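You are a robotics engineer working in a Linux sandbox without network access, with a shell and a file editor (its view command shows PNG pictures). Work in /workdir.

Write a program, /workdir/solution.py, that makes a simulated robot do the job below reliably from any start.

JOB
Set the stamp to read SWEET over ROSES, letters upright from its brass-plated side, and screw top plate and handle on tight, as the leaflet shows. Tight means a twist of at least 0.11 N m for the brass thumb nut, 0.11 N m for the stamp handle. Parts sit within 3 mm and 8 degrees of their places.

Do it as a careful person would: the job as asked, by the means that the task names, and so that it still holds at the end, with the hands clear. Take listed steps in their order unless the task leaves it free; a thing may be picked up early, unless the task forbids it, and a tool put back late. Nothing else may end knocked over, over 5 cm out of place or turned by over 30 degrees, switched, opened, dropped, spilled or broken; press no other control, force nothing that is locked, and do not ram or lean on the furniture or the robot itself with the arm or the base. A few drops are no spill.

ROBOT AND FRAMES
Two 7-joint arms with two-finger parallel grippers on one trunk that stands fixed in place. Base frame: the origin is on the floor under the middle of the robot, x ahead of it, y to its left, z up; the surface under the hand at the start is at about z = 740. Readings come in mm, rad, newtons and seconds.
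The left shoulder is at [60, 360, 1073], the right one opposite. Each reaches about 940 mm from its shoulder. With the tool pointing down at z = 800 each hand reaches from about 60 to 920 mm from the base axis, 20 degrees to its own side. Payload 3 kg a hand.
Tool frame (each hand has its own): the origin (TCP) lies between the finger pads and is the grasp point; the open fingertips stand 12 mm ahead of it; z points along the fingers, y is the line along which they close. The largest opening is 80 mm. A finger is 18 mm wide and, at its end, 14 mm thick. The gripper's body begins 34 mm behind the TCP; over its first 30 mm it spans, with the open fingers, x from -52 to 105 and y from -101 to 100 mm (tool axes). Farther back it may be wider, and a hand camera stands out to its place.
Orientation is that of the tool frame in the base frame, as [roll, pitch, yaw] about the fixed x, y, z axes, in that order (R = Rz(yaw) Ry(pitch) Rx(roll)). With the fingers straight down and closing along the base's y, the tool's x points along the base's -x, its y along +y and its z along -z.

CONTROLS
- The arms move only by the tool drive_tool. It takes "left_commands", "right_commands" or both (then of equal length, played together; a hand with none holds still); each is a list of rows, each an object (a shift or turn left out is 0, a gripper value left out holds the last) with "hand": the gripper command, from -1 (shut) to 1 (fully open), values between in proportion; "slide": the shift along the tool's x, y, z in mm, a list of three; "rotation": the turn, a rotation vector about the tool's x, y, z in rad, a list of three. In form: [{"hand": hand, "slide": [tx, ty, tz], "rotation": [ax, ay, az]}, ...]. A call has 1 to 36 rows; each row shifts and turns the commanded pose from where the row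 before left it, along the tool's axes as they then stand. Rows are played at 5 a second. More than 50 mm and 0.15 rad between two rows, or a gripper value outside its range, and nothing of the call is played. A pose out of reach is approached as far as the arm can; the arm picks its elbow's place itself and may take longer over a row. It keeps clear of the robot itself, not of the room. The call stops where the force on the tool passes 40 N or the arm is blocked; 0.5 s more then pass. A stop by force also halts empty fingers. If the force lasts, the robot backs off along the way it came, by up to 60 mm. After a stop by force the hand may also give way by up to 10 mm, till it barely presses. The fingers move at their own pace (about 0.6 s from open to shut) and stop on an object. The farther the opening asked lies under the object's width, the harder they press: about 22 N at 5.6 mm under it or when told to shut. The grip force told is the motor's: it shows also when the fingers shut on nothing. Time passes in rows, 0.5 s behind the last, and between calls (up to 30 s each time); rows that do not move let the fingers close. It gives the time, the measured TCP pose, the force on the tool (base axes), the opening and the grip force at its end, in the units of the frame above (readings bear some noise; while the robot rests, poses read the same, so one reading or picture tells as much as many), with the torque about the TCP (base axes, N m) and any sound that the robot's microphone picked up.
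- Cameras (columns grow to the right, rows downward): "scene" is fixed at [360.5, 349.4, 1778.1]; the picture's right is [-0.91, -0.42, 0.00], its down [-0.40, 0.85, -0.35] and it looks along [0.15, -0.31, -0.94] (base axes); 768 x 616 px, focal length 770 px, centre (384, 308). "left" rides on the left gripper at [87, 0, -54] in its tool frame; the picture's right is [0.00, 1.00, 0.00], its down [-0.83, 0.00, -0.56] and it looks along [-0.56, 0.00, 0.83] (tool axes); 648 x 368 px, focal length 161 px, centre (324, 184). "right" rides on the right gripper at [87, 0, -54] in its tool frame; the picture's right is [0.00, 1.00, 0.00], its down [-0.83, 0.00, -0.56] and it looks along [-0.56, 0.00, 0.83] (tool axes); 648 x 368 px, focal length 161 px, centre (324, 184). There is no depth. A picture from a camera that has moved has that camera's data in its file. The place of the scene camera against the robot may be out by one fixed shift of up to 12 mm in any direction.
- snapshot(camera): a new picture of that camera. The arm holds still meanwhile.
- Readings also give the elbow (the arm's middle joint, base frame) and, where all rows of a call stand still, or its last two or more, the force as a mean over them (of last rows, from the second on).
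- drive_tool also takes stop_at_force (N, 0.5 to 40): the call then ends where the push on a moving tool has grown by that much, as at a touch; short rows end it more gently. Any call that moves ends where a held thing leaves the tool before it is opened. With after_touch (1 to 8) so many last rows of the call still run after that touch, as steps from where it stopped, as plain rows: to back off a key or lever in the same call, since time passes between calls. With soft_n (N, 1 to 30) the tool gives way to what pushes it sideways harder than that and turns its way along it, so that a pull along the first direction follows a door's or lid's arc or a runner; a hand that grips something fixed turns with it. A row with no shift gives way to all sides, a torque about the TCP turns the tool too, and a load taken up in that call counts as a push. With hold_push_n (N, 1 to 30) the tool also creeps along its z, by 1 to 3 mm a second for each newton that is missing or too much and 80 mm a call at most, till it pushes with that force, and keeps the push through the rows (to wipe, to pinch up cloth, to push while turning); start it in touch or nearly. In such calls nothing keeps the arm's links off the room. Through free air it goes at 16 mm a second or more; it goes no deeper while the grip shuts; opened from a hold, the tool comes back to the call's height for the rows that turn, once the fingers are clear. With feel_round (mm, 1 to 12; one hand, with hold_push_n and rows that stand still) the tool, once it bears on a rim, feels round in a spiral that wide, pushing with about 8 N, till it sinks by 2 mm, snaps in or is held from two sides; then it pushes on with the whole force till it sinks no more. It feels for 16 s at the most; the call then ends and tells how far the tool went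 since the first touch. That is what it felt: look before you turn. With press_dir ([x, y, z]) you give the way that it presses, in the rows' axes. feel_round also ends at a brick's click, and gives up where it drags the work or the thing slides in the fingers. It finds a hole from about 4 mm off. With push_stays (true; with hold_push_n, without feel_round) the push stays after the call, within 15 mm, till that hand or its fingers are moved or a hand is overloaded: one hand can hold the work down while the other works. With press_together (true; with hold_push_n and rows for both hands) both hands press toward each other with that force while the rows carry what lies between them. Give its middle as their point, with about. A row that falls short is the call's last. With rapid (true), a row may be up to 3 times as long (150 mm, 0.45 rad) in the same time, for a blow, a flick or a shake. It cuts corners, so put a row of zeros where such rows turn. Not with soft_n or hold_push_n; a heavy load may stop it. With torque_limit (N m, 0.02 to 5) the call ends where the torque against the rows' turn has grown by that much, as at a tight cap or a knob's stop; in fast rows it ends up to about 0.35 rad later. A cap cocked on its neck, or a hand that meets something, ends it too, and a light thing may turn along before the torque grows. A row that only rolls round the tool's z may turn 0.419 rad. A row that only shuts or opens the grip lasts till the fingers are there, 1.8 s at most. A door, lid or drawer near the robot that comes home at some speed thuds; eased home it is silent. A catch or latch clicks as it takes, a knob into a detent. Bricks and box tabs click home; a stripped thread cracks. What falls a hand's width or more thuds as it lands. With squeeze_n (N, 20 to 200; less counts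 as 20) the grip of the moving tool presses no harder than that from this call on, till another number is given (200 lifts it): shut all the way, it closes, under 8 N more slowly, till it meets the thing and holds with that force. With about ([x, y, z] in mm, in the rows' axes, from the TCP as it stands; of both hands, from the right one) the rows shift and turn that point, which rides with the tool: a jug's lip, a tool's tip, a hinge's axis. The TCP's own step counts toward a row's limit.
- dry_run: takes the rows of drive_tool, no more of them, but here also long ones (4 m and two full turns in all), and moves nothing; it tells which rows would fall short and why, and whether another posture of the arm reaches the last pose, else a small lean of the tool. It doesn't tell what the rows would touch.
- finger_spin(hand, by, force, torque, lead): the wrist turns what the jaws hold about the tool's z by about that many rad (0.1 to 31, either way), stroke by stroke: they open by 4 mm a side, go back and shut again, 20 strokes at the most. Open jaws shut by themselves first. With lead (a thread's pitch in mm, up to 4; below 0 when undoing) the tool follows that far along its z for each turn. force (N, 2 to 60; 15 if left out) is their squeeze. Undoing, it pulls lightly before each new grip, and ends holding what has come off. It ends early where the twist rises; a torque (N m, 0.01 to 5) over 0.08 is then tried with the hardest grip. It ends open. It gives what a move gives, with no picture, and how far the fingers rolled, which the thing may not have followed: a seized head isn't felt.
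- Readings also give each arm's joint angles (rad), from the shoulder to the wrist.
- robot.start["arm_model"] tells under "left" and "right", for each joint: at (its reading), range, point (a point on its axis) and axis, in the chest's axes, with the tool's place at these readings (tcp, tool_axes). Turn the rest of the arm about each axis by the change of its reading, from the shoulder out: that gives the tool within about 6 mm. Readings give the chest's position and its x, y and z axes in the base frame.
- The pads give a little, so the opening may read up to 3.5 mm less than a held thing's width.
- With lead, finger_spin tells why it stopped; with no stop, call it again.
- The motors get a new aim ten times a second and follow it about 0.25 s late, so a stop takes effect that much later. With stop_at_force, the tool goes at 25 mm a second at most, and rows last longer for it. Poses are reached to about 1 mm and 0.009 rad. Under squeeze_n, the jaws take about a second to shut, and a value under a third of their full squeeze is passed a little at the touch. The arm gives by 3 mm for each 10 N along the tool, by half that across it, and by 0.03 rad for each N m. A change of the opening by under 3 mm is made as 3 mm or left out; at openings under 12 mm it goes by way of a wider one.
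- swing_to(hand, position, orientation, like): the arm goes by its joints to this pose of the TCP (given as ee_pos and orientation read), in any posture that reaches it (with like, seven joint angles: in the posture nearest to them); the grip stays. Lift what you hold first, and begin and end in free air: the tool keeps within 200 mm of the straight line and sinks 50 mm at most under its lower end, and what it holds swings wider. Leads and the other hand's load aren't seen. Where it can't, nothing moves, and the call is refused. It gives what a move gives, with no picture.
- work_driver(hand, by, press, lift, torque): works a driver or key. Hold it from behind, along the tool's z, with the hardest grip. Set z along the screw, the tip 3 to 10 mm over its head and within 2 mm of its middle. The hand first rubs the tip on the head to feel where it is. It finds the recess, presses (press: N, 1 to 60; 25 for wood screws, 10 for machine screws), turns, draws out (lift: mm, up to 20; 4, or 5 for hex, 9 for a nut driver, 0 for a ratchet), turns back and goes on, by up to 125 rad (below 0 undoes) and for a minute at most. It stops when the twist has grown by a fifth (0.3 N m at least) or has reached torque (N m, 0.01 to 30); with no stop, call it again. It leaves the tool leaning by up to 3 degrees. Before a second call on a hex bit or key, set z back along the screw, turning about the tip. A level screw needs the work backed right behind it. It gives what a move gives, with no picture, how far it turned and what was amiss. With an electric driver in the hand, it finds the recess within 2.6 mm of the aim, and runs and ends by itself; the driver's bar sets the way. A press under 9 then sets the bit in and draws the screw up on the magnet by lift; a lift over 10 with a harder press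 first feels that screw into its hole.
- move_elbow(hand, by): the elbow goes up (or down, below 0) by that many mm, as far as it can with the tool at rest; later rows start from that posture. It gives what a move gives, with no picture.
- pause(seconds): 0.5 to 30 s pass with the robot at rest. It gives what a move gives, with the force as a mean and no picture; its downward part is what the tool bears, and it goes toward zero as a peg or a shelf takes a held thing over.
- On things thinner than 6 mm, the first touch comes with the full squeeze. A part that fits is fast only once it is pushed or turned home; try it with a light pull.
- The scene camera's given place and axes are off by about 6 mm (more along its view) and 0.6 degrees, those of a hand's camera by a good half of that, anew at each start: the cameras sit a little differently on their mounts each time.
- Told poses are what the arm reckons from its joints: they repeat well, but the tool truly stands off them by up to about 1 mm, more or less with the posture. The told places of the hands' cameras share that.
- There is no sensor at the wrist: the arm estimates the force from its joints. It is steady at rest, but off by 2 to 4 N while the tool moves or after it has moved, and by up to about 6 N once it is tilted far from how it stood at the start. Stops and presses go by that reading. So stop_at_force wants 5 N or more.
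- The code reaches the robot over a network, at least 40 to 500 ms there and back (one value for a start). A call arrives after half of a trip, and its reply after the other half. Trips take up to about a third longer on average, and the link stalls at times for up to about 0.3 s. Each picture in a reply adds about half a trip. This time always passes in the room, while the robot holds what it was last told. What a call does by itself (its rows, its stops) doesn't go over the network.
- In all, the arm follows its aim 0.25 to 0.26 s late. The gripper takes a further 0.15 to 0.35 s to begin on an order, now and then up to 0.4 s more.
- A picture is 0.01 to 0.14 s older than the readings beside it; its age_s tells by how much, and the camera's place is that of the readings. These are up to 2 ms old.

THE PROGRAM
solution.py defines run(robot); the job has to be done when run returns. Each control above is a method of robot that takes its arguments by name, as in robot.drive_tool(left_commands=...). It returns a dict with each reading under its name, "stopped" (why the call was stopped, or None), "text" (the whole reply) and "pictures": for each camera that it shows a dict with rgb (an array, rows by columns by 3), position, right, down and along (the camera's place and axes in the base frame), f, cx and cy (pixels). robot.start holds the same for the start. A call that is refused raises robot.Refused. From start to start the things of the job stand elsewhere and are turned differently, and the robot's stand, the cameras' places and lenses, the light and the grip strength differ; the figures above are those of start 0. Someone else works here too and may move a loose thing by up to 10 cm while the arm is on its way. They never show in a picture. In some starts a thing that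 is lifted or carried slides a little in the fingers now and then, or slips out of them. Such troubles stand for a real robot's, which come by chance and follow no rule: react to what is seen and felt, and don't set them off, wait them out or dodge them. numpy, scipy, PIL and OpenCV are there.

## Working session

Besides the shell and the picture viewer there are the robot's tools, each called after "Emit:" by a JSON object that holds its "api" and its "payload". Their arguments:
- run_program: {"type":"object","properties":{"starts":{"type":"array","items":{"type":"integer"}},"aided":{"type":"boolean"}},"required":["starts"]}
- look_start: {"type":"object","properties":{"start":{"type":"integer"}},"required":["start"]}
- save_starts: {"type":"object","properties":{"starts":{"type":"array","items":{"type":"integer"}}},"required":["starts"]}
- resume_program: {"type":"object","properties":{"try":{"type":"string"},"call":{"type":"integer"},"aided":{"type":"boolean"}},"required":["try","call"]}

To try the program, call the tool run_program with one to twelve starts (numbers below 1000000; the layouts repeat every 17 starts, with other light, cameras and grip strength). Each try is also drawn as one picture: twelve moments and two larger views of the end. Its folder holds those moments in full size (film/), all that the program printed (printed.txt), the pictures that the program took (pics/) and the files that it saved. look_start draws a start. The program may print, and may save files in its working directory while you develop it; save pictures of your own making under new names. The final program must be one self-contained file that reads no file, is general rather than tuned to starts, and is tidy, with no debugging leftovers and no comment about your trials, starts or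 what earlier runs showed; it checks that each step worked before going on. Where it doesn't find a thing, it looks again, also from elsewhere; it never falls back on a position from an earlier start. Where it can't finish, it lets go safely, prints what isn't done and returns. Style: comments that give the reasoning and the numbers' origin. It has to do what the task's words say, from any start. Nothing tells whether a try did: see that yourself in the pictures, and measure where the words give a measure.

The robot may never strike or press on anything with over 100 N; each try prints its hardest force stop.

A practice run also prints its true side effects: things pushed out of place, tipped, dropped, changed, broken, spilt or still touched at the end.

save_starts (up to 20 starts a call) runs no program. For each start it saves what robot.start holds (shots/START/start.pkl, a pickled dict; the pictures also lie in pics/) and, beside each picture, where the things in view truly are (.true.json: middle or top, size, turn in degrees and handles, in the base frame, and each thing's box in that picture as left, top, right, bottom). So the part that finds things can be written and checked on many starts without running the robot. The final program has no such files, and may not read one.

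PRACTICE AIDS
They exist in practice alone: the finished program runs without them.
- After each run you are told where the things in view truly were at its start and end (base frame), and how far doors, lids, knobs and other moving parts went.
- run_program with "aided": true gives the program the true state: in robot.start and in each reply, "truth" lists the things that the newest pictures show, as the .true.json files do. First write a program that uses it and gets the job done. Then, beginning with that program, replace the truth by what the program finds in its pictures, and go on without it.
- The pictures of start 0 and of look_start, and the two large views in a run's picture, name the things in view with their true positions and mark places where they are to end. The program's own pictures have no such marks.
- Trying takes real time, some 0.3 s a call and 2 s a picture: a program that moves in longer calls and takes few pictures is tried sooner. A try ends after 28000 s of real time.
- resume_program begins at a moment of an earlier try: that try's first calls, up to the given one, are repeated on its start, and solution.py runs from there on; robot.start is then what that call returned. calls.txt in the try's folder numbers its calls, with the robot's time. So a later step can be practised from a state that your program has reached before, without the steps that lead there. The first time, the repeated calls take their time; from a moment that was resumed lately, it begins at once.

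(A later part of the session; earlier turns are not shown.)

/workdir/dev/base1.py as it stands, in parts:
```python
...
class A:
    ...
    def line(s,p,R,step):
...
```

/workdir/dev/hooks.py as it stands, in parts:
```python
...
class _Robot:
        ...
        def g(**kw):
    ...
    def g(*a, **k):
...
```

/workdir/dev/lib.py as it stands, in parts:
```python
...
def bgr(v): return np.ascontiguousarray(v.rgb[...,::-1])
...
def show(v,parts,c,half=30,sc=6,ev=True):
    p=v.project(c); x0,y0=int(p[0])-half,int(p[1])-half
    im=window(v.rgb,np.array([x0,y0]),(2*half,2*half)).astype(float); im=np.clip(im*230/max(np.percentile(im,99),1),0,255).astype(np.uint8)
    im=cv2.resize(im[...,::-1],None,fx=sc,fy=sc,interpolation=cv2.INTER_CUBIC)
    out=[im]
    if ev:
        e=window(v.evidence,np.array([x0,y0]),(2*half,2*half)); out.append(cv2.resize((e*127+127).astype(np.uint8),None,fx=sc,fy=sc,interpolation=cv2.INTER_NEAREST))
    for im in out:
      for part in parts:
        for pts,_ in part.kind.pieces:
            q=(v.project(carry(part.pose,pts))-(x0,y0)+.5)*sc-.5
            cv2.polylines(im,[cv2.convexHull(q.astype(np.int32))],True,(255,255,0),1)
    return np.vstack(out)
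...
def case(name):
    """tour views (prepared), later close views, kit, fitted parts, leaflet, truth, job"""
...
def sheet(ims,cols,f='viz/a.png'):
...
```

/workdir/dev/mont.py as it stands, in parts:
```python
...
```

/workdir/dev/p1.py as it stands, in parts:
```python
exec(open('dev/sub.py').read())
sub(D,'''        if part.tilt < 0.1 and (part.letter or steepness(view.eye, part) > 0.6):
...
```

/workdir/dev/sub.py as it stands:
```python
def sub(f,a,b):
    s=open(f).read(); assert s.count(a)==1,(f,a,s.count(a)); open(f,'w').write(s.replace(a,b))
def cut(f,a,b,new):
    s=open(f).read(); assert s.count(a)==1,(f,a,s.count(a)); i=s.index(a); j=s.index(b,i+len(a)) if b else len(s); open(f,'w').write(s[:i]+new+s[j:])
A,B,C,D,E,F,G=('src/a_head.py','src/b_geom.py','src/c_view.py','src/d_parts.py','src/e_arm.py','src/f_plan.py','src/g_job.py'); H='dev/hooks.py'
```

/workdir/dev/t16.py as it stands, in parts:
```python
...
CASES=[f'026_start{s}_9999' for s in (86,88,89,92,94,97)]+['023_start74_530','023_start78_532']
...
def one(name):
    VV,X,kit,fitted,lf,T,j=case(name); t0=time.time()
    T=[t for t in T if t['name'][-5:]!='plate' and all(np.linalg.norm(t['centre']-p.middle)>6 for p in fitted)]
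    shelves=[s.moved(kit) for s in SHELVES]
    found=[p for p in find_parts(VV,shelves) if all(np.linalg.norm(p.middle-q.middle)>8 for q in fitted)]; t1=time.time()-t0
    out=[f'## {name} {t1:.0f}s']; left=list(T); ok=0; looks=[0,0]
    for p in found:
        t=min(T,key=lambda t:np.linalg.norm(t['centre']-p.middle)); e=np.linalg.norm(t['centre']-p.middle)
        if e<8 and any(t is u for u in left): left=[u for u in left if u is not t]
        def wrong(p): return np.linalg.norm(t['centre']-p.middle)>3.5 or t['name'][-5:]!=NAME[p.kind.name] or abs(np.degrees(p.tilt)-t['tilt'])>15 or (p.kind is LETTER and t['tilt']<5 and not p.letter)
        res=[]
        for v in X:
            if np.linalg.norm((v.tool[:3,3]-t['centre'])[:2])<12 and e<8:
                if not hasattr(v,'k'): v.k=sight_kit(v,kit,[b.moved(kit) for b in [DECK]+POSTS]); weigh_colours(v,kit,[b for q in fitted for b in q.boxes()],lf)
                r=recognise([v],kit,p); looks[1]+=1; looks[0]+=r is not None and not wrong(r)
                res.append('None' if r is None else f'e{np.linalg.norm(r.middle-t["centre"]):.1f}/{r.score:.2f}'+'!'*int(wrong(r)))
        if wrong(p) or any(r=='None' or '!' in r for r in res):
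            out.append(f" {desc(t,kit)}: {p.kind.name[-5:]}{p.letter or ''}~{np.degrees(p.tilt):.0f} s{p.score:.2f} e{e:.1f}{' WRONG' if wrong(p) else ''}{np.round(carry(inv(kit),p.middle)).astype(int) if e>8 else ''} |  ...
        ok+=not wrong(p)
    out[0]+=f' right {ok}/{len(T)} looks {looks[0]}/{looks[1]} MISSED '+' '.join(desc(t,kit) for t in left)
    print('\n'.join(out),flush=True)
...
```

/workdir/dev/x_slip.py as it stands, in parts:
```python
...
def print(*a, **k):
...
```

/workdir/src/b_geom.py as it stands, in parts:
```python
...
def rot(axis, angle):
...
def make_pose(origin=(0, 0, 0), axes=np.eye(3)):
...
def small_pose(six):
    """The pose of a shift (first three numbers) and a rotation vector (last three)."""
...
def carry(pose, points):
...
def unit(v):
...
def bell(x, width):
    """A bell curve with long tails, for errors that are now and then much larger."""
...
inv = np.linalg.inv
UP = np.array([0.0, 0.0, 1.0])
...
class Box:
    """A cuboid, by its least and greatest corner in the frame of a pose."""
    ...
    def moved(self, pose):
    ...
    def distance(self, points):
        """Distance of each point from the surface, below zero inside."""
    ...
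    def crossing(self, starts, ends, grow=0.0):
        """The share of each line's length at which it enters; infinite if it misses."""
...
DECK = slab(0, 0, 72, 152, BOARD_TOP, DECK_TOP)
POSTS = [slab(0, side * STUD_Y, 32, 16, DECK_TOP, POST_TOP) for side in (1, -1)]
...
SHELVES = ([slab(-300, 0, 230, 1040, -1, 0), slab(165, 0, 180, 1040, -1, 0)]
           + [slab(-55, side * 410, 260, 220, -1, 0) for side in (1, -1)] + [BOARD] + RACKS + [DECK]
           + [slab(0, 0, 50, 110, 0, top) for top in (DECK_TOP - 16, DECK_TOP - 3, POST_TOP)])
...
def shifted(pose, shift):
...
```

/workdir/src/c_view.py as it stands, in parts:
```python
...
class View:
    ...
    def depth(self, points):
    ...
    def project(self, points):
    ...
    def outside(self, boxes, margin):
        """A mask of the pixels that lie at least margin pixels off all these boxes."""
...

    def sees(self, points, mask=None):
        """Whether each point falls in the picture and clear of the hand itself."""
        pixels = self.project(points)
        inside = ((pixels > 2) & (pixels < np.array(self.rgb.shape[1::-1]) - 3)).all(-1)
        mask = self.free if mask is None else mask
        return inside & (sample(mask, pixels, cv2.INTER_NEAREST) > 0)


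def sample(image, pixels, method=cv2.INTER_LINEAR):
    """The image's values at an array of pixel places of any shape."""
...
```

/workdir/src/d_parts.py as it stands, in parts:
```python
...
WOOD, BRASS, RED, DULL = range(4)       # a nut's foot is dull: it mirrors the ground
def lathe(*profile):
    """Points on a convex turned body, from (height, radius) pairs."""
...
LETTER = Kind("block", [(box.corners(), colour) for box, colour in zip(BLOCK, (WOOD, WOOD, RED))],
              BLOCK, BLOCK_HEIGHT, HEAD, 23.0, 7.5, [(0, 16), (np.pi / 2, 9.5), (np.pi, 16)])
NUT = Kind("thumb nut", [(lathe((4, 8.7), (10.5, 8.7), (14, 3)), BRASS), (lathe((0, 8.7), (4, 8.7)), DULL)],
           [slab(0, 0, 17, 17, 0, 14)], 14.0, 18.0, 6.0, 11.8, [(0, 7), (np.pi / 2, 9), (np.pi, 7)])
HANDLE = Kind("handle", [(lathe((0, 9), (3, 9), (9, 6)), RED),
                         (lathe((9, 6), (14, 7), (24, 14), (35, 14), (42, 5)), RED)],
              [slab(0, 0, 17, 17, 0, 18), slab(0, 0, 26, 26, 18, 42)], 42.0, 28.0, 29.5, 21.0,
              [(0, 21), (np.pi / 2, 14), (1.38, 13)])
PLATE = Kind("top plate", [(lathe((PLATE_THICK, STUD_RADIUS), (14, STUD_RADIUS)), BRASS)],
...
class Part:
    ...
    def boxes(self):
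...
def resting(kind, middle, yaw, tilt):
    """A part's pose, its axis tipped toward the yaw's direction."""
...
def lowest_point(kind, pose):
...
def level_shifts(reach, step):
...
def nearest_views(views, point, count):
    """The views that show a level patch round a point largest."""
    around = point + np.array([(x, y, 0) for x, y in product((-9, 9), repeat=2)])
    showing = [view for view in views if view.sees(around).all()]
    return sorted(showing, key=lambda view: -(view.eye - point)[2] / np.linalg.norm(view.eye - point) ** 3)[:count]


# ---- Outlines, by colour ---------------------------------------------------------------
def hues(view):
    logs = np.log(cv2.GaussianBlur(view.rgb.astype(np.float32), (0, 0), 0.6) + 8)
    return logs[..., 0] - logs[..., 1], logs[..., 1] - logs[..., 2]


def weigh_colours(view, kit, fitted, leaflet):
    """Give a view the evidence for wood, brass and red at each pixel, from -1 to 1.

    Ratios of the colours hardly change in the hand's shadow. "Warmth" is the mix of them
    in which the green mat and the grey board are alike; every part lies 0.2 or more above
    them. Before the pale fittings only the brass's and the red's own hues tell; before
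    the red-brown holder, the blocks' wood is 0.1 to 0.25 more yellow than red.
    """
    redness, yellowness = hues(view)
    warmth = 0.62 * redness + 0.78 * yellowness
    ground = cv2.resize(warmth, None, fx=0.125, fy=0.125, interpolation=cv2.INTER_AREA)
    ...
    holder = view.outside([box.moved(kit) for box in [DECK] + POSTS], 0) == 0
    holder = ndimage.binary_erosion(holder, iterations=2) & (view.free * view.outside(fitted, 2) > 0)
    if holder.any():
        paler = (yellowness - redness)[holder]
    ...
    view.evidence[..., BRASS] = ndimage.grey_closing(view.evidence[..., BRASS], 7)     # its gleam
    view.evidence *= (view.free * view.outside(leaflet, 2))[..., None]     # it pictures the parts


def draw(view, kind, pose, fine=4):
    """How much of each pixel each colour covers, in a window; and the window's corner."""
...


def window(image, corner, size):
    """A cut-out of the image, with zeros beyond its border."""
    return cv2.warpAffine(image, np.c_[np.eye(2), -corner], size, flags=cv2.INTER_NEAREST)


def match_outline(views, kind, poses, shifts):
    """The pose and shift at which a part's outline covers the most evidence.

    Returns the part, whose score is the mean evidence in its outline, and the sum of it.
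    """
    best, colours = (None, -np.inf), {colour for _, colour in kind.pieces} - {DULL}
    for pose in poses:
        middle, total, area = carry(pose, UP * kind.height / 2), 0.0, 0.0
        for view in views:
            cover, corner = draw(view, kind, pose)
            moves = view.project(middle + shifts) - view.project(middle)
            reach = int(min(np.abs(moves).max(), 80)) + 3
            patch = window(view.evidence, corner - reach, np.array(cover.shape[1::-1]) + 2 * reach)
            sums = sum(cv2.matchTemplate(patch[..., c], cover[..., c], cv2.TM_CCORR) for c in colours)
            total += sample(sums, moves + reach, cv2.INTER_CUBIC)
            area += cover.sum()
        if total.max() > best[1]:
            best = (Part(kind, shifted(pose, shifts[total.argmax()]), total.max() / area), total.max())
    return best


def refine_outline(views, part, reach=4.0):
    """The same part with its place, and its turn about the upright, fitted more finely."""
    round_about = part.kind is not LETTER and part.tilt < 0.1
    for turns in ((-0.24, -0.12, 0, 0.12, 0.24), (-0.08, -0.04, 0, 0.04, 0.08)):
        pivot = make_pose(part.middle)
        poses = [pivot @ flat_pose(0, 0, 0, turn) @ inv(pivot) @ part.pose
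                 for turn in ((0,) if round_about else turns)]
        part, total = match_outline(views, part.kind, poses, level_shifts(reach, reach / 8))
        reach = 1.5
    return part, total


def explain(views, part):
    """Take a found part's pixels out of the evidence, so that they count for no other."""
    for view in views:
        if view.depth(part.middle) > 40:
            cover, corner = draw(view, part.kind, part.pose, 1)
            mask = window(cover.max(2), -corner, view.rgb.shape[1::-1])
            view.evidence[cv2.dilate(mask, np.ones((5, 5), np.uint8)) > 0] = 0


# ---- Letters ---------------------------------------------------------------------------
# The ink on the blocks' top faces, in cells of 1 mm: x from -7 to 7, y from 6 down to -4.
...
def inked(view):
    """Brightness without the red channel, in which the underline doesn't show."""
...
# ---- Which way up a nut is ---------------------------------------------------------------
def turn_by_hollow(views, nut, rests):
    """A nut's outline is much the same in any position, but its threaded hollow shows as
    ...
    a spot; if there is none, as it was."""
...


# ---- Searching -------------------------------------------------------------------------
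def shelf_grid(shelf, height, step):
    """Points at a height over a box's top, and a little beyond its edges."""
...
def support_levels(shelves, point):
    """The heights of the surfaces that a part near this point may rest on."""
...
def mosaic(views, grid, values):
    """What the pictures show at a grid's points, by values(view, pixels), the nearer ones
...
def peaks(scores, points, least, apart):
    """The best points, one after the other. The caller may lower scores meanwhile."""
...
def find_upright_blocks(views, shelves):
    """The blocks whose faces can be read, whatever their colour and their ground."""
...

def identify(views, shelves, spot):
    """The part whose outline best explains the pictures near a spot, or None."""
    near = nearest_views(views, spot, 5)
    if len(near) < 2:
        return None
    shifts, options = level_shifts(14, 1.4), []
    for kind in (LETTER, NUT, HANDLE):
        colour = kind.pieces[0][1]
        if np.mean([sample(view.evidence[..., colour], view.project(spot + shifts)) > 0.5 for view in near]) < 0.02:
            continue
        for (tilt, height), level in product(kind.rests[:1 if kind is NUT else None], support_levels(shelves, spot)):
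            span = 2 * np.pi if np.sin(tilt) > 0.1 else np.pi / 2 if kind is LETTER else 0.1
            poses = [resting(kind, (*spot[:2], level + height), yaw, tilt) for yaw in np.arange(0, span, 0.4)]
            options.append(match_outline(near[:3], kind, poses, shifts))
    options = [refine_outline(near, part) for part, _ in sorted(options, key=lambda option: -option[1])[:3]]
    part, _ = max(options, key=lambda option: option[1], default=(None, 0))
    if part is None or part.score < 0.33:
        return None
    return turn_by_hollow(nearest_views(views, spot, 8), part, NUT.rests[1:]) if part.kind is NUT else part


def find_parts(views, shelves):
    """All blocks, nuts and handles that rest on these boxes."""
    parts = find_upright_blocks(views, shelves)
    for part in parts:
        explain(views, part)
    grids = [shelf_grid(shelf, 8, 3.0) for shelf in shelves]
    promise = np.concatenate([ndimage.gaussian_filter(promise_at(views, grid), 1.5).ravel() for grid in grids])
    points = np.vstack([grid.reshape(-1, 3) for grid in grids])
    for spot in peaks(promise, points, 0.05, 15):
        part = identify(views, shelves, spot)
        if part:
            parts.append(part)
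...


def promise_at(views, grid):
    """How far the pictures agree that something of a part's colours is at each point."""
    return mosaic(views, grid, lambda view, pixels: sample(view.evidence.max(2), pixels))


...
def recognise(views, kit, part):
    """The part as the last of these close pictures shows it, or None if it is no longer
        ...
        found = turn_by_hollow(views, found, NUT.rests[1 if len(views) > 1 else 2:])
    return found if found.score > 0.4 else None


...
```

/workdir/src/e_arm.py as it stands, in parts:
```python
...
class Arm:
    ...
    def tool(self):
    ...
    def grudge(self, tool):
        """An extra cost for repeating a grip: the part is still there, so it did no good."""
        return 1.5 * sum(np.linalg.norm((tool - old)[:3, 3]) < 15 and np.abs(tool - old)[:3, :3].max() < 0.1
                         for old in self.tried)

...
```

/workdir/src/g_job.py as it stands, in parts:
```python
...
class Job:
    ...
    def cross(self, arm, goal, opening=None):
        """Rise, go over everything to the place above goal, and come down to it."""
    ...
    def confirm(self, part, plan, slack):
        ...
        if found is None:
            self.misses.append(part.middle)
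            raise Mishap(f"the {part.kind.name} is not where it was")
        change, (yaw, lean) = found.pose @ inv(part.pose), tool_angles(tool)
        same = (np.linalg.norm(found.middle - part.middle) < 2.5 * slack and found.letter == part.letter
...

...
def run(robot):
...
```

```bash
cd /workdir && export OMP_NUM_THREADS=1 OPENBLAS_NUM_THREADS=1 && cat > /tmp/t.py <<'E'
exec(open('dev/lib.py').read())
ims=[]
def pan(v,c):
    p=v.project(c); half=int(np.clip(36*v.focal/v.depth(c),20,170)); corner=np.array([int(p[0])-half,int(p[1])-half]); sz=(2*half,2*half)
    r,y=hues(v); rgb=window(bgr(v),corner,sz).astype(float); rgb=np.clip(rgb*235/np.percentile(rgb,99.5),0,255).astype(np.uint8)
    r,y=window(r,corner,sz),window(y,corner,sz)
    o=[rgb]+[cv2.applyColorMap(np.clip(128+(a-np.median(a))*500,0,255).astype(np.uint8),cv2.COLORMAP_TURBO) for a in (r,y)]
    return np.vstack([cv2.resize(a,(143,143),interpolation=cv2.INTER_CUBIC) for a in o])
for name,cs in (('026_start86_9999',[(-31,168,25)]),('026_start88_9999',[(-50,-181,25)]),('026_start89_9999',[(23,253,25)]),('026_start92_9999',[(29,-197,25)]),('026_start94_9999',[(22,-123,25)]),('026_start97_9999',[(-39,179,25)])):
    VV,X,kit,fitted,lf,T,j=case(name)
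    for c in cs:
        c=carry(kit,c); ims+=[pan(v,c) for v in nearest_views(VV,c,2)+[v for v in X if np.linalg.norm((v.tool[:3,3]-c)[:2])<12][:1]]
sheet(ims,9)
E
python3 /tmp/t.py
```

```text
(no output)
```

View /workdir/viz/a.png

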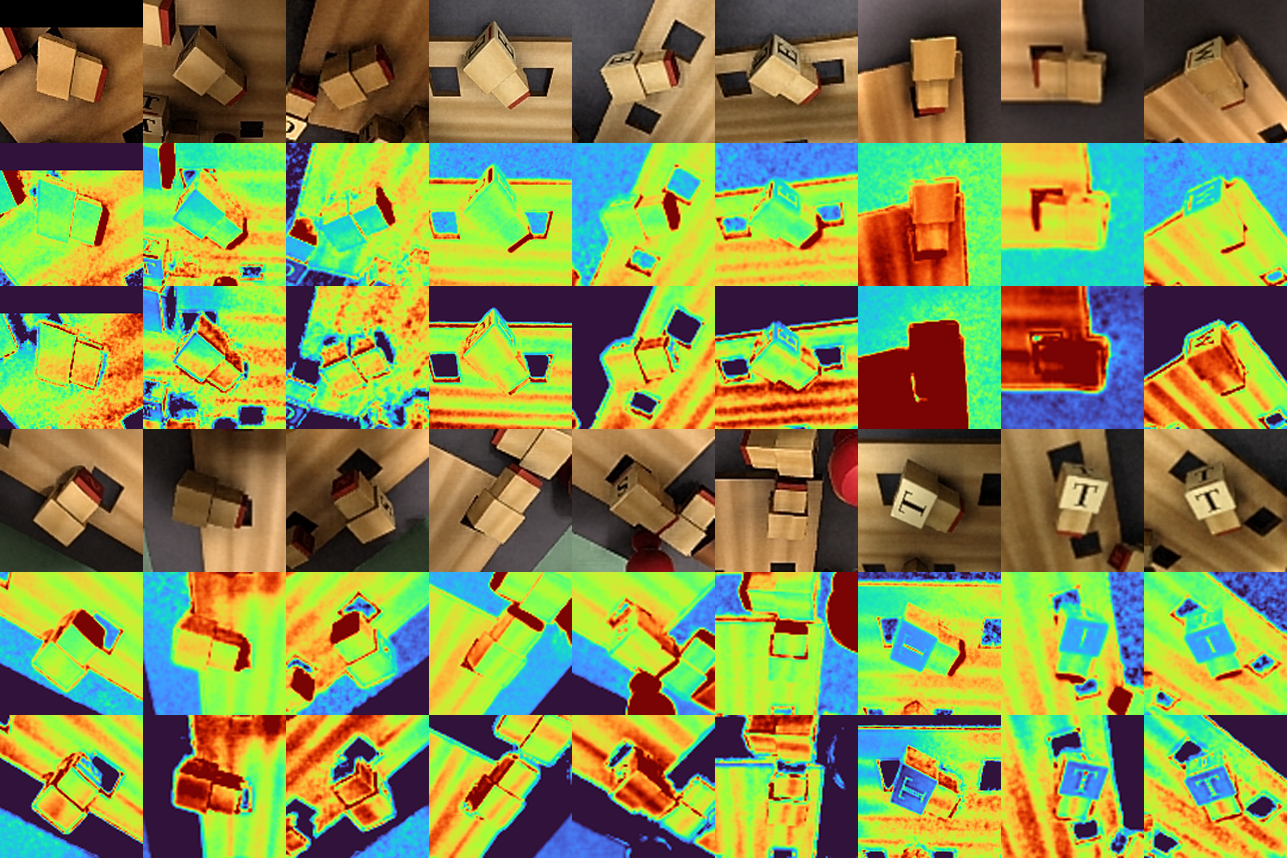

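```bash
cd /workdir && export OMP_NUM_THREADS=1 OPENBLAS_NUM_THREADS=1 && cp -r src /tmp/src_v26 && cp -r src dev/src_v26 && python3 - <<'E'
exec(open('dev/sub.py').read())
sub(D,'''def weigh_colours(view, kit, fitted, leaflet):
    """Give a view the evidence for wood, brass and red at each pixel, from -1 to 1.
''','''def doubled(vectors):
    """Vectors with their angles doubled, so that an edge is the same either way round."""
    x, y = np.moveaxis(vectors, -1, 0)
    return np.stack([x * x - y * y, 2 * x * y], -1) / np.maximum(np.hypot(x, y), 1e-6)[..., None]


def edge_evidence(view):
    """The direction of the sharp edges at each pixel, as a doubled vector up to 1 long."""
    light = np.log(cv2.GaussianBlur(inked(view), (0, 0), 0.6) + 12)
    down, across = np.gradient(light)
    strongest = cv2.dilate(np.hypot(down, across), np.ones((3, 3), np.uint8))
    return doubled(np.dstack([down, -across])) / (strongest + 0.05)[..., None]      # grain reaches 0.02


def weigh_colours(view, kit, fitted, leaflet):
    """Give a view the evidence for wood, brass and red at each pixel, from -1 to 1, and
    for edges, which alone show a block before a rack.
''')
sub(D,'''    view.evidence *= (view.free * view.outside(leaflet, 2))[..., None]     # it pictures the parts
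''','''    pictured = [Box(box.low + 25 * UP, box.high, box.pose) for box in leaflet[:1]]      # over its margin
    view.evidence = np.dstack([view.evidence, edge_evidence(view)]) * (view.free * view.outside(pictured, 2))[..., None]
    view.screens = [box.moved(kit) for box in [DECK] + POSTS] + fitted
''')
cut(D,"def draw(view","def window(",'''def draw(view, kind, pose, fine=3):
    """How much of each pixel each colour covers, and a block's edges, in a window; and
    the window's corner."""
    pieces = [(carry(pose, points), colour) for points, colour in kind.pieces]
    pieces.sort(key=lambda piece: -np.linalg.norm(piece[0].mean(0) - view.eye))
    outlines = [np.clip(view.project(points), -100, 750) for points, _ in pieces]
    corner = np.floor(np.vstack(outlines).min(0)).astype(int) - 2
    size = np.ceil(np.vstack(outlines).max(0)).astype(int) - corner + 3
    colours, edges = (np.zeros((size[1] * fine, size[0] * fine, depth), np.float32) for depth in (3, 2))
    weights = (1, 1, 3 if kind is LETTER else 1)        # the rubber tells the ends apart
    for outline, (points, colour) in zip(outlines, pieces):
        outline = np.round(((outline - corner + 0.5) * fine - 0.5) * 16).astype(np.int32)
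        cv2.fillConvexPoly(colours, cv2.convexHull(outline), (weights * np.eye(4)[colour, :3]).tolist(), shift=4)
        if kind is LETTER:
            cv2.fillConvexPoly(edges, cv2.convexHull(outline), (0, 0), shift=4)
            middles = points[BOX_SIDES].mean(1)
            facing = BOX_SIDES[((middles - points.mean(0)) * (view.eye - middles)).sum(1) > 0]
            starts, ends = outline[facing.ravel()], outline[np.roll(facing, 1, 1).ravel()]
            for start, end, way in zip(starts.tolist(), ends.tolist(), doubled(unit(1.0 * ends - starts))):
                cv2.line(edges, start, end, (EDGE_WEIGHT * way).tolist(), fine, shift=4)
    return np.dstack([cv2.resize(layer, size, interpolation=cv2.INTER_AREA) for layer in (colours, edges)]), corner


''')
sub(D,"def hues(view):","BOX_SIDES = np.array([(0, 1, 3, 2), (4, 5, 7, 6), (0, 1, 5, 4), (2, 3, 7, 6), (0, 2, 6, 4), (1, 3, 7, 5)])\nEDGE_WEIGHT = 3.0\n\n\ndef hues(view):")
cut(D,"def match_outline(","def explain(",'''def match_outline(views, kind, poses, shifts):
    """The pose and shift at which a part's outline covers the most evidence.

    Returns the part and that sum. The part's score is the share that the sum has of what
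    it could be, where there is any evidence.
    """
    best = (None, -np.inf)
    for pose in poses:
        middle, total, most = carry(pose, UP * kind.height / 2), 0.0, 1.0
        for view in views:
            cover, corner = draw(view, kind, pose)
            moves = view.project(middle + shifts) - view.project(middle)
            reach = int(min(np.abs(moves).max(), 80)) + 3
            patch = window(view.evidence, corner - reach, np.array(cover.shape[1::-1]) + 2 * reach)
            sums = sum(cv2.matchTemplate(patch[..., k], cover[..., k], cv2.TM_CCORR)
                       for k in np.flatnonzero(cover.any((0, 1))))
            total += sample(sums, moves + reach, cv2.INTER_CUBIC)
        if total.max() > best[1]:
            best = (Part(kind, shifted(pose, shifts[total.argmax()])), total.max())
    for view in views:
        cover, corner = draw(view, kind, best[0].pose)
        known = window(view.evidence, corner, cover.shape[1::-1]) != 0
        most += (cover * np.maximum(known, 0.2))[..., :3].sum() + 0.7 * (np.linalg.norm(cover[..., 3:], axis=2) * np.maximum(known[..., 3], 0.2)).sum()
    best[0].score = best[1] / most
    return best


def refine_outline(views, part, reach=4.0):
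    """The same part with its place, and its turn about the upright, fitted more finely."""
    round_about = part.kind is not LETTER and np.sin(part.tilt) < 0.1
    for turns in ((-0.24, -0.12, 0, 0.12, 0.24), (-0.08, -0.04, 0, 0.04, 0.08)):
        part, total = match_outline(views, part.kind, pivoted(part, UP, (0,) if round_about else turns),
                                    level_shifts(reach, reach / 8))
        reach = 1.5
    return part, total


def pivoted(part, axis, turns):
    """A part's poses when turned about an axis through its middle."""
    pivot = make_pose(part.middle)
    return [pivot @ small_pose(np.r_[0, 0, 0, axis * turn]) @ inv(pivot) @ part.pose for turn in turns]


def propped(views, part):
    """The part as it may lie with one end or side on something higher."""
    for size in (1.0, 1.0, 0.4):
        shifts = np.array(list(product(size * np.arange(-3, 3.1), repeat=3)))
        along = part.pose[:3, 2]
        for axis in [unit(np.cross(along, UP)), UP] + [along] * (part.kind is LETTER):
            part, total = match_outline(views, part.kind, pivoted(part, axis, size * np.linspace(-0.3, 0.3, 5)), shifts)
    return part, total


''')
sub(D,'''    return cv2.warpAffine(image, np.c_[np.eye(2), -corner], size, flags=cv2.INTER_NEAREST)
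''','''    cut = np.zeros((size[1], size[0]) + image.shape[2:], image.dtype)
    (left, top), (right, bottom) = np.clip([corner, corner + size], 0, image.shape[1::-1])
    if left < right and top < bottom:
        cut[top - corner[1]:bottom - corner[1], left - corner[0]:right - corner[0]] = image[top:bottom, left:right]
    return cut
''')
sub(D,"mask = window(cover.max(2), -corner,","mask = window(cover[..., :3].max(2), -corner,")
sub(D,"sample(view.evidence.max(2), pixels))","sample(view.evidence[..., :3].max(2).clip(0), pixels))")
sub(D,"showing = [view for view in views if view.sees(around).all()]","showing = [view for view in views if view.sees(around).all() and not view.hidden(point)]")
sub(C,'''    def sees(self, points, mask=None):
        """Whether each point falls in the picture and clear of the hand itself."""
        pixels = self.project(points)
        inside = ((pixels > 2) & (pixels < np.array(self.rgb.shape[1::-1]) - 3)).all(-1)
        mask = self.free if mask is None else mask
        return inside & (sample(mask, pixels, cv2.INTER_NEAREST) > 0)
''','''    def sees(self, points):
        """Whether each point falls in the picture and clear of the hand itself."""
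        pixels = self.project(points)
        inside = ((pixels > 2) & (pixels < np.array(self.rgb.shape[1::-1]) - 3)).all(-1)
        return inside & (sample(self.free, pixels, cv2.INTER_NEAREST) > 0)

    def hidden(self, point):
        return any(box.distance(point) > 3 and box.crossing(self.eye, point) < 1 for box in self.screens)
''')
cut(D,"def identify(","def find_parts(",'''def identify(views, shelves, spot):
    """The part whose outline best explains the pictures near a spot, or None."""
    near = nearest_views(views, spot, 5)
    if len(near) < 2:
        return None
    shifts, options = level_shifts(18, 1.2), []
    present = np.mean([sample(view.evidence[..., :3], view.project(spot + shifts)) > 0.5 for view in near], (0, 1))
    for kind in (LETTER, NUT, HANDLE):
        if sum(present[colour] * weight for colour, weight in SIGNS[kind.name]) < 0.013:
            continue
        for (tilt, height), level in product(kind.rests[:1 if kind is NUT else None], support_levels(shelves, spot)):
            span = 2 * np.pi if np.sin(tilt) > 0.1 else np.pi / 2 if kind is LETTER else 0.1
            poses = [resting(kind, (*spot[:2], level + height), yaw, tilt) for yaw in np.arange(0, span, 0.3)]
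            options.append(match_outline(near[:3], kind, poses, shifts))
    options = [refine_outline(near, part) for part, _ in sorted(options, key=lambda option: -option[1])[:3]]
    part, total = max(options, key=lambda option: option[1], default=(None, 0))
    if part is None or part.score < 0.15:
        return None
    if part.kind is not NUT and np.sin(part.tilt) > 0.5:
        leaning, more = propped(near, part)
        part = leaning if more > 1.1 * total else part
    if DEBUG: print('   id', np.round(spot), part.kind.name, round(part.tilt, 2), np.round(part.middle), round(part.score, 2))
    if part.score < 0.33:
        return None
    return turn_by_hollow(nearest_views(views, spot, 8), part, NUT.rests[1:]) if part.kind is NUT else part


DEBUG = False
SIGNS = {LETTER.name: ((WOOD, 1), (RED, 3)), NUT.name: ((BRASS, 1),), HANDLE.name: ((RED, 1),)}


''')
sub(D,"[(0, 21), (np.pi / 2, 14), (1.38, 13)])","[(0, 21), (np.pi / 2, 14), (1.38, 13), (np.pi, 21)])")
E
sed -i 's/e=window(v.evidence,/e=window(v.evidence[...,:3],/' dev/lib.py
time python3 dev/t16.py
```

```text
## 026_start88_9999 93s right 8/10 looks 32/37 MISSED 
 andle~70[ -6 -98 24]: andle~90 s0.76 e1.2 WRONG | e3.6/0.83! e2.2/0.91! e1.3/0.92!
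 b nut~87[-75 21 18]: b nut~90 s0.61 e3.6 WRONG | e0.6/0.84 e3.8/0.88! e2.8/0.87
 block~90[ -50 -181  25]: block~90 s0.46 e0.6 | e0.6/0.42 None e0.6/0.61
 b nut~87[-75 21 18]: b nut~90 s0.43 e3.8 WRONG | e0.8/0.81 e3.3/0.91 e2.7/0.86
 b nut~87[-75 21 18]: b nut~90 s0.40 e3.7 WRONG | e0.9/0.81 e2.9/0.92 e2.8/0.87
## 026_start86_9999 100s right 20/12 looks 43/47 MISSED 
 b nut~87[ 53 -112  18]: b nut~90 s0.69 e4.5 WRONG | e0.4/0.91 e2.5/0.89 e2.4/0.84
 andle~0[ 32 167 37]: andle~0 s0.75 e1.5 | e3.5/0.70! e0.5/0.93 e3.0/0.87
 block~90[-3 96 18]: block~90 s0.50 e0.8 | e0.8/0.48 e0.7/0.46 e1.4/0.57 None
 b nut~180[ 98 118  7]: b nut~90 s0.62 e11.3 WRONG[ 97 115  18] | 
 block~90[ 4 123 25]: block~90 s0.41 e1.0 | None None e1.9/0.46
## 026_start89_9999 89s right 12/12 looks 36/40 MISSED 
 b nut~180[-86 136 16]: b nut~180 s0.78 e1.7 | e0.9/0.98 e7.8/0.96! e9.9/0.98! e2.5/0.97
 block~90[ 23 253 25]: block~90 s0.54 e1.1 | None e1.6/0.49 e1.8/0.68
 block~72[-5 98 20]: block~73 s0.53 e0.4 | None e1.3/0.65 e1.7/0.61 e1.3/0.58
## 026_start92_9999 107s right 10/10 looks 31/33 MISSED 
 block~90[ 29 -197  25]: block~90 s0.61 e1.0 | e1.2/0.69 e1.1/0.51 None
 block~90[ 21 -251  25]: block~90 s0.55 e0.7 | e0.8/0.62 None e0.5/0.58 e0.8/0.74
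## 026_start94_9999 111s right 11/11 looks 33/37 MISSED 
 b nut~0[ -4 131 23]: b nut~0 s0.66 e0.7 | e1.6/0.53 e1.4/0.59 e2.0/0.61 None
 block~78[ 18 -94 21]: block~75 s0.62 e0.7 | None None e0.7/0.66 e0.9/0.42
 block~90[ 22 -123  25]: block~90 s0.48 e0.7 | None e0.7/0.65 e0.6/0.44 e0.6/0.56
## 026_start97_9999 113s right 13/13 looks 42/42 MISSED 
## 023_start74_530 96s right 5/5 looks 2/2 MISSED 
## 023_start78_532 91s right 9/9 looks 0/0 MISSED 
real	7m13.391s
user	13m51.191s
sys	0m3.223s
```

```bash
cd /workdir && export OMP_NUM_THREADS=1 OPENBLAS_NUM_THREADS=1 && python3 - <<'E'
exec(open('dev/sub.py').read())
sub(D,"np.ones((5, 5), np.uint8)) > 0] = 0\n","np.ones((5, 5), np.uint8)) > 0] = -0.01\n")
E
cat > /tmp/t.py <<'E'
exec(open('dev/lib.py').read())
import cProfile,pstats
cv2.setNumThreads(1)
VV,X,kit,fitted,lf,T,j=case('026_start86_9999')
_id=identify
def identify(v,s,spot):
    t=time.time(); o=_id(v,s,spot); print(np.round(carry(inv(kit),spot)).astype(int),f'{time.time()-t:.1f}',o and (o.kind.name[:5],round(float(o.score),2)),end='; '); return o
cProfile.run('find_parts(VV,[s.moved(kit) for s in SHELVES])','/tmp/p'); pstats.Stats('/tmp/p').sort_stats('tottime').print_stats(9)
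E
python3 /tmp/t.py | cut -c1-5000 | grep -v "^$"
```

```text
[ 89 159  17] 1.0 ('block', 0.4); [102 117   8] 0.5 ('thumb', 0.83); [  53 -111   17] 0.5 ('thumb', 0.69); [ 47 244  24] 1.4 ('block', 0.64); [ 38 169  24] 0.5 ('handl', 0.62); [ 53 172  24] 0.0 None; [  0 -69  51] 0.5 None; [ 75 234   8] 0.0 None; [  78 -357    8] 0.5 None; [ 63 255   8] 0.0 None; [ 53 154  24] 0.0 None; [ 68 156  17] 0.0 None; [-33   3  19] 1.0 None; [ 2 96 17] 1.2 ('block', 0.5); [ 0 69 51] 0.6 None; [ 132 -510    8] 0.5 None; [ 68 174  17] 0.0 None; [ -61 -470    8] 0.6 None; [ 126 -492    8] 0.4 None; [-33 -12  19] 1.0 None; [ 78 249   8] 0.0 None; [  69 -114    8] 0.6 ('thumb', 0.34); [ 120 -477    8] 0.5 None; [ 56 187  24] 0.0 None; [  72 -408    8] 0.5 None; [ 80 120  17] 0.4 ('thumb', 0.57); [ 108 -486    8] 0.5 None; [  65 -347    8] 0.4 None; [ 89 141  17] 0.4 ('thumb', 0.55); [ -37 -425    8] 0.4 None; [  86 -371    8] 0.4 None; [-30  18  19] 0.8 None; [ 138 -525    8] 0.4 None; [ 47 220  24] 0.0 None; [  93 -327    8] 0.3 None; [123 162   8] 0.0 None; [ 41 187  24] 0.0 None; [-55 151  24] 1.4 ('block', 0.55); [ 29 -78  17] 0.6 None; [105 141   8] 0.4 ('thumb', 0.59); [  89 -503    8] 0.4 None; [ 63 -96   8] 0.5 None; [  38 -368    8] 0.4 None; [ 99 180   8] 0.0 None; [  41 -124   24] 0.5 None; [ 12 -60  35] 0.9 None; [23 78 17] 0.7 None; [ 69 219   8] 0.0 None; [ 126 -462    8] 0.4 None; [-39  69  19] 0.6 None; [-31 -75  17] 0.7 None; [ 117 -507    8] 0.4 None; [  56 -428    8] 0.4 None; [ -10 -428    8] 0.5 None; [ 38 148  24] 0.0 None; [114 177   8] 0.0 None; [  9 -45  32] 1.5 None; [ 75 264   8] 0.0 None; [  3 -24  32] 0.9 None; [  38 -347    8] 0.4 None; [  74 -536    8] 0.0 None; [ 2 -9 17] 0.9 None; [ 12 -78  35] 0.4 None; [  71 -443    8] 0.5 None; [120 147   8] 0.0 None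; [ 74 141  17] 0.1 ('thumb', 0.46); [  86 -485    8] 0.4 None; [-24  54  19] 0.9 None; [  81 -516    8] 0.4 None; [-19 178  24] 1.5 ('block', 0.5); [ 60 270   8] 0.0 None; [ 0  9 19] 0.9 None; [  60 -129    8] 0.4 None; [  68 -464    8] 0.5 None; [ 69 195   8] 0.0 None; [ 50 201  17] 0.0 None; [ 141 -495    8] 0.4 None; [  20 -521    8] 0.5 None; [ 56 139  24] 0.0 None; [  80 -315   17] 0.4 None; [-6 54 51] 0.8 None; [ 36 -63  19] 1.1 None; [ 138 -474    8] 0.3 None; [ 123 -522    8] 0.4 None; [   5 -437    8] 0.4 None; [ -22 -419    8] 0.5 None; [-15  69  51] 0.5 None; [ -52 -482    8] 0.5 None; [ -76 -446    8] 0.4 None; [-33  33  35] 0.8 None; [ 20 115  24] 1.0 None; [  23 -536    8] 0.0 None; [ 30 -30  19] 1.3 None; [-6 24 35] 0.8 None; [  60 -516    8] 0.4 None; [117 117   8] 0.3 None; [-45  15  35] 0.5 None; [ 90 237   8] 0.0 None; [-48   0  35] 0.5 None; [  96 -519    8] 0.4 None; [  41 -383    8] 0.4 None; [  47 -416    8] 0.4 None; [ 17 -18  17] 0.9 None; [  -4 -482    8] 0.5 None; [-18  87  35] 0.7 None; [-39  54  32] 0.6 None; [ 108 -330    8] 0.4 None; [ 80 183  17] 0.0 None; [  32 -479    8] 0.4 None; [ 111 -465    8] 0.5 None; [ 153 -534    8] 0.0 None; [ 32 -15  17] 0.8 None; [-9 39 51] 0.9 None; [14  0 17] 0.0 None; [ 24 -45  32] 1.4 None; [ -9 -33  32] 0.8 None; [39 69 19] 0.7 None; [-45 -21  35] 0.5 None; [-12 -18  35] 0.9 None; [ 123 -447    8] 0.4 None; [ 84 222   8] 0.0 None; [  44 -398    8] 0.4 None; [  81 -456    8] 0.5 None; [-19  -3  17] 0.9 None; [  65 -315   17] 0.4 None; [ -9 -57  51] 0.8 None; [  78 -330    8] 0.3 None; [  17 -449    8] 0.4 None; [ 60 123   8] 0.0 None; [ 150 -516    8] 0.4 None; [-28 -27  17] 0.8 None; [  84 -417    8] 0.4 None; [-186  285    8] 0.7 None; [  41 -332    8] 0.4 None; [ -37 -410    8] 0.4 None; [89 96 17] 0.0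 None; [  99 -474    8] 0.5 None; [-186  267    8] 0.7 None; [ 44 129  17] 0.0 None; [17 99 17] 0.5 None; [-199 -258   17] 0.5 None; [ -46 -467    8] 0.5 None; [-199 -132   17] 0.6 None; [-186  243    8] 0.7 None; [-199 -276   17] 0.5 None; [  26 -416    8] 0.4 None; [ 156 -495    8] 0.4 None; [-186  228    8] 0.0 None; [-199 -150   17] 0.6 None; [  56 -443    8] 0.4 None; [-186  213    8] 0.6 None; [  90 -534    8] 0.0 None; [ -52 -428    8] 0.5 None; [15 63 35] 0.8 None; [ 39 -90  35] 0.0 None; [ 168 -528    8] 0.4 None; [-187 -287    8] 0.6 None; [-186  -33    8] 0.6 None; [-186  -18    8] 0.6 None; [-199 -240   17] 0.4 None; [-186  -51    8] 0.6 None; [-186 -141    8] 0.0 None; [ 111 -534    8] 0.0 None; [-199   -9   17] 0.4 None; [ 141 -459    8] 0.3 None; [-199 -198   17] 0.5 None; [-199  -42   17] 0.4 None; [-186 -123    8] 0.0 None; [ 47 262  24] 0.0 None; [-186    0    8] 0.0 None; [-199 -222   17] 0.4 None; [ -61 -455    8] 0.5 None; [-33  84  35] 0.6 None; [-186 -249    8] 0.7 None; [  47 -470    8] 0.4 None; [-186 -231    8] 0.7 None; [  71 -371    8] 0.4 None; [-186 -267    8] 0.0 None; [  59 -398    8] 0.5 None; [-196  255   17] 0.8 None; [-186  -93    8] 0.0 None; [-186  105    8] 0.0 None; [ 78 -99   8] 0.0 None; [-34 -60  17] 0.9 None; [-199 -168   17] 0.5 None; [ -19 -509    8] 0.4 None; [-186  192    8] 0.6 None; [-199 -114   17] 0.5 None; [-199    9   17] 0.4 None; [-39 -39  35] 0.0 None; [-186   60    8] 0.6 None; [-1
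         51225010 function calls (51224170 primitive calls) in 136.127 seconds
   Ordered by: internal time
   List reduced from 301 to 9 due to restriction <9>
   ncalls  tottime  percall  cumtime  percall filename:lineno(function)
   286855   47.095    0.000   47.095    0.000 {matchTemplate}
  1786023   12.260    0.000   12.260    0.000 {method 'reduce' of 'numpy.ufunc' objects}
    90460   11.688    0.000   51.235    0.001 <string>:569(draw)
   434012    5.840    0.000    5.891    0.000 <string>:237(project)
     1606    5.373    0.003    5.373    0.003 {filter2D}
  2727260    5.261    0.000    5.261    0.000 {line}
    95580    3.300    0.000    3.300    0.000 {remap}
   180942    2.667    0.000    2.667    0.000 {resize}
     2781    2.510    0.001  111.127    0.040 <string>:601(match_outline)
```

```bash
cd /workdir && export OMP_NUM_THREADS=1 OPENBLAS_NUM_THREADS=1 && cat > /tmp/t.py <<'E'
__name__='x'
exec(open('dev/t16.py').read())
def one(name):
    VV,X,kit,fitted,lf,T,j=case(name); shelves=[s.moved(kit) for s in SHELVES]
    for p in find_upright_blocks(VV,shelves): explain(VV,p)
    T=[t for t in T if t['name'][-5:]!='plate' and not(t['name'][-5:]=='block' and t['tilt']<10)]
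    grids=[shelf_grid(s,8,3.0) for s in shelves]; points=np.vstack([g.reshape(-1,3) for g in grids]); out=[]
    for lo,k in ((-1,1),(-1,3),(-.5,3),(-.25,3),(-.25,1.5),(-.5,5)):
        for v in VV: v.tmp=(v.evidence[...,:3]*np.float32([1,1,k])).max(2).clip(lo)
        pr=np.concatenate([ndimage.gaussian_filter(mosaic(VV,g,lambda v,p:sample(v.tmp,p)),1.5).ravel() for g in grids])
        d=np.array([np.linalg.norm((points-t['centre'])[:,:2],axis=1) for t in T]); tr=sorted(pr[x<17].max() for x in d)
        pr[d.min(0)<32]=-1; out.append(f'{tr[0]:.2f},{tr[1] if len(tr)>1 else 0:.2f}|'+'/'.join(str(len(list(peaks(pr.copy(),points,th,15)))) for th in (.05,.1,.15)))
    print(name[4:11],'   '.join(out),flush=True)
from multiprocessing import Pool
cv2.setNumThreads(1); Pool(2).map(one,CASES,1)
E
python3 /tmp/t.py
```

```text
Traceback (most recent call last):
  File "/tmp/t.py", line 15, in <module>
    cv2.setNumThreads(1); Pool(2).map(one,CASES,1)
                          ~~~~~~~~~~~^^^^^^^^^^^^^
_pickle.PicklingError: Can't pickle <function one at 0x7f749e8939c0>: import of module 'x' failed
```

```bash
cd /workdir && export OMP_NUM_THREADS=1 OPENBLAS_NUM_THREADS=1 && sed -i "s/^from multiprocessing import Pool/__name__='__main__'; one.__module__='__main__'\nfrom multiprocessing import Pool/" /tmp/t.py && python3 /tmp/t.py 2>&1 | tail -12
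```

```text
start86 0.16,0.18|18/10/6   0.22,0.36|29/20/16   0.24,0.46|45/34/25   0.25,0.53|84/61/48   0.20,0.27|63/39/29   0.37,0.69|68/52/45
start88 0.15,0.56|15/12/10   0.43,0.70|21/17/14   0.43,0.71|29/23/18   0.43,0.72|53/35/28   0.22,0.64|42/27/18   0.71,0.72|39/30/26
start89 0.34,0.49|22/15/9   0.35,0.56|31/24/20   0.37,0.60|39/28/23   0.41,0.62|59/45/30   0.37,0.56|42/31/24   0.57,0.86|52/41/30
start92 0.45,0.68|20/15/12   0.79,0.79|27/21/16   0.79,0.79|42/32/23   0.79,0.79|68/47/37   0.51,0.77|56/35/23   0.79,0.79|48/42/35
start94 0.44,0.52|16/13/10   0.74,0.77|24/17/14   0.74,0.78|39/30/23   0.74,0.78|73/49/39   0.53,0.58|51/30/20   0.74,0.80|53/44/41
start97 0.13,0.70|11/9/7   0.40,0.70|15/11/9   0.40,0.73|28/20/14   0.40,0.75|52/38/25   0.20,0.75|45/30/20   0.66,0.75|37/29/18
start78 0.75,0.79|14/13/9   0.75,0.82|15/13/10   0.79,0.85|28/15/13   0.82,0.87|44/34/20   0.80,0.82|37/27/16   0.79,0.89|32/21/18
start74 0.77,0.79|22/18/12   0.77,0.79|25/20/16   0.77,0.82|35/24/21   0.78,0.85|62/40/28   0.78,0.84|52/32/24   0.77,0.83|41/30/24
```

```bash
cd /workdir && export OMP_NUM_THREADS=1 OPENBLAS_NUM_THREADS=1 && python3 - <<'E'
exec(open('dev/sub.py').read())
sub(D,"sample(view.evidence[..., :3].max(2).clip(0), pixels))","(sample(view.evidence[..., :3], pixels) * (1, 1, 3)).max(-1))")
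sub(D,"peaks(promise, points, 0.05, 15)","peaks(promise, points, 0.08, 15)")
cut(D,"def explain(","# ---- Letters",'''def explain(views, part):
    """Take a found part's pixels out of the evidence, so that they count for no other."""
    for view in views:
        view.evidence[view.outside(part.boxes(), 1) == 0] = -0.01


''')
sub(D,'''    for view in views:
        cover, corner = draw(view, kind, best[0].pose)
        known = window(view.evidence, corner, cover.shape[1::-1]) != 0
        most += (cover * np.maximum(known, 0.2))[..., :3].sum() + 0.7 * (np.linalg.norm(cover[..., 3:], axis=2) * np.maximum(known[..., 3], 0.2)).sum()
    best[0].score = best[1] / most
    return best
''','''    part, total = best
    part.score = total / sum(most_evidence(view, part) for view in views)
    return part, total
''')
sub(D,"middle, total, most = carry(pose, UP * kind.height / 2), 0.0, 1.0","middle, total = carry(pose, UP * kind.height / 2), 0.0")
sub(D,"def match_outline(",'''def most_evidence(view, part):
    """What a perfect match would gather. Where colours tell nothing, little is expected."""
    cover, corner = draw(view, part.kind, part.pose)
    telling = np.where(window(view.evidence, corner, cover.shape[1::-1]) != 0, 1.0, 0.2)
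    return 1 + (np.abs(cover) * telling * (1, 1, 1, 0.55, 0.55)).sum()


def match_outline(''')
sub(D,'''    Returns the part and that sum. The part's score is the share that the sum has of what
    it could be, where there is any evidence.
''','''    Returns the part, whose score is 1 for a perfect match, and the sum of the evidence.
''')
sub(D,"    pieces = [(carry(pose, points), colour) for points, colour in kind.pieces]\n    pieces.sort","    pieces = [(carry(pose, points), BRASS if colour == DULL and pose[2, 2] < 0.5 else colour)\n              for points, colour in kind.pieces]\n    pieces.sort")
cut(D,"def turn_by_hollow(","# ---- Searching",'''def match_hollow(views, poses, reach):
    """The nut, at one of these poses or near it, whose hollow shows most plainly. Its score
    is how much darker than the ring round it the hollow is, as a logarithm."""
    ring, shifts, nuts = lathe((0, 5.8)), level_shifts(reach, reach / 5), []
    images = [np.log(view.rgb[..., :2].mean(2, np.float32) + 4) for view in views]
    for pose in poses:
        total, weights = 0 * shifts[:, 0], 0.3
        for view, image in zip(views, images):
            way = pose[:3, 3] - view.eye
            weight = max(0.0, unit(way) @ pose[:3, 2] - 0.25) * 170 ** 2 / (way @ way)
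            around, middle = (sample(image, view.project(shifts[:, None] + carry(pose, points)))
                              for points in (ring, [(0, 0, 0)]))
            total += weight * (np.percentile(around, 20, axis=1) - middle[:, 0])
            weights += weight
        nuts.append(Part(NUT, shifted(pose, shifts[total.argmax()]), total.max() / weights))
    return max(nuts, key=lambda nut: nut.score)


def turn_by_hollow(views, nut, rests):
    """A nut's outline is much the same in any position, but its threaded hollow shows as
    a dark spot. Gives the nut in the one of these rests that fits such a spot; if there
    is none, as it was."""
    level, yaws = lowest_point(NUT, nut.pose), np.radians(np.arange(0, 360, 15))
    fallen = match_hollow(views, [resting(NUT, (*nut.middle[:2], level + height), yaw, tilt) for tilt, height in rests
                                  for yaw in (yaws if np.sin(tilt) > 0.1 else [0.0])], 4.0)
    if fallen.score < 0.6:      # a dome's mirrorings reach 0.45
        return nut
    if fallen.tilt < 2:         # the outline tells where its middle is, the hollow how it is turned
        for _ in range(2):
            fallen = match_outline(views, NUT, [fallen.pose], level_shifts(4, 0.5))[0]
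            fallen = match_hollow(views, pivoted(fallen, UP, np.linspace(-0.7, 0.7, 15)), 1.0)
    return Part(NUT, fallen.pose, nut.score)


''')
sub(D,"return found if found.score > 0.4 else None","return found if found.score > 0.3 else None")
sub(E,'''        return 1.5 * sum(np.linalg.norm((tool - old)[:3, 3]) < 15 and np.abs(tool - old)[:3, :3].max() < 0.1
                         for old in self.tried)''','''        return 1.5 * sum(bell(np.abs(tool - old)[:3, :3].max(), 0.25) for old in self.tried
                         if np.linalg.norm((tool - old)[:3, 3]) < 15)''')
sub(G,"            self.misses.append(part.middle)\n","            self.misses.append(part.middle)\n            arm.tried.append(tool)\n")
sub('dev/t16.py',"r=recognise([v],kit,p);","r=recognise([w for w in X if w is not v and p.kind is NUT and np.linalg.norm((w.tool[:3,3]-t['centre'])[:2])<12]+[v],kit,p);")
sub('dev/t16.py',"        res=[]\n","        res=[]\n        if e>8: out.append(f' FALSE {p.kind.name} {p.score:.2f}')\n")
sub('dev/t16.py',"                res.append(","                q=Part(p.kind,shifted(p.pose,45*rot('z',np.random.rand()*6.3)[0]))\n                if min(np.linalg.norm(q.middle-u['centre']) for u in T)>30 and v.sees(q.middle[None])[0]: ghosts.append(refine_outline([v],q,8)[0].score)\n                res.append(")
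sub('dev/t16.py',"looks=[0,0]","looks=[0,0]; ghosts=[0]")
sub('dev/t16.py',"{looks[1]} MISSED","{looks[1]} ghosts {np.sort(ghosts)[-3:]} MISSED")
E
time python3 dev/t16.py
```

```text
## 026_start88_9999 28s right 9/10 looks 28/31 ghosts [0.08 0.11 0.14] MISSED 
 andle~70[ -6 -98 24]: andle~90 s0.76 e1.2 WRONG | e3.6/0.83! e2.2/0.91! e1.3/0.92!
## 026_start86_9999 29s right 12/12 looks 34/35 ghosts [0.14 0.2  0.2 ] MISSED 
 block~90[-3 96 18]: block~90 s0.50 e0.8 | e0.8/0.50 e0.7/0.48 e1.4/0.58 None
## 026_start92_9999 27s right 10/10 looks 32/33 ghosts [0.06 0.07 0.09] MISSED 
 b nut~0[ 18 243 23]: b nut~0 s0.60 e1.1 | e0.9/0.53 e3.2/0.57! e1.6/0.61 e1.0/0.64
## 026_start89_9999 28s right 12/12 looks 38/40 ghosts [0.   0.1  0.15] MISSED 
 block~90[ 23 253 25]: block~90 s0.57 e0.7 | None e1.8/0.49 e1.9/0.67
 block~72[-5 98 20]: block~73 s0.53 e0.4 | None e1.3/0.62 e1.5/0.59 e1.3/0.59
## 026_start94_9999 24s right 11/11 looks 33/37 ghosts [0.02 0.05 0.08] MISSED 
 b nut~0[ -4 131 23]: b nut~0 s0.66 e0.7 | e3.7/0.53! e2.5/0.59! e2.7/0.61! e1.9/0.35
 block~78[ 18 -94 21]: block~77 s0.57 e0.5 | e0.7/0.34 None e0.5/0.64 e0.8/0.43
## 026_start97_9999 25s right 13/13 looks 40/42 ghosts [0.02 0.03 0.12] MISSED 
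 b nut~12[ -40 -215  23]: b nut~0 s0.70 e0.6 | e1.0/0.57 e2.1/0.74! e2.4/0.82! e1.2/0.68
## 023_start78_532 24s right 9/9 looks 0/0 ghosts [0] MISSED 
## 023_start74_530 31s right 5/5 looks 2/2 ghosts [-0.04  0.  ] MISSED 
real	2m15.354s
user	4m19.513s
sys	0m3.093s
```

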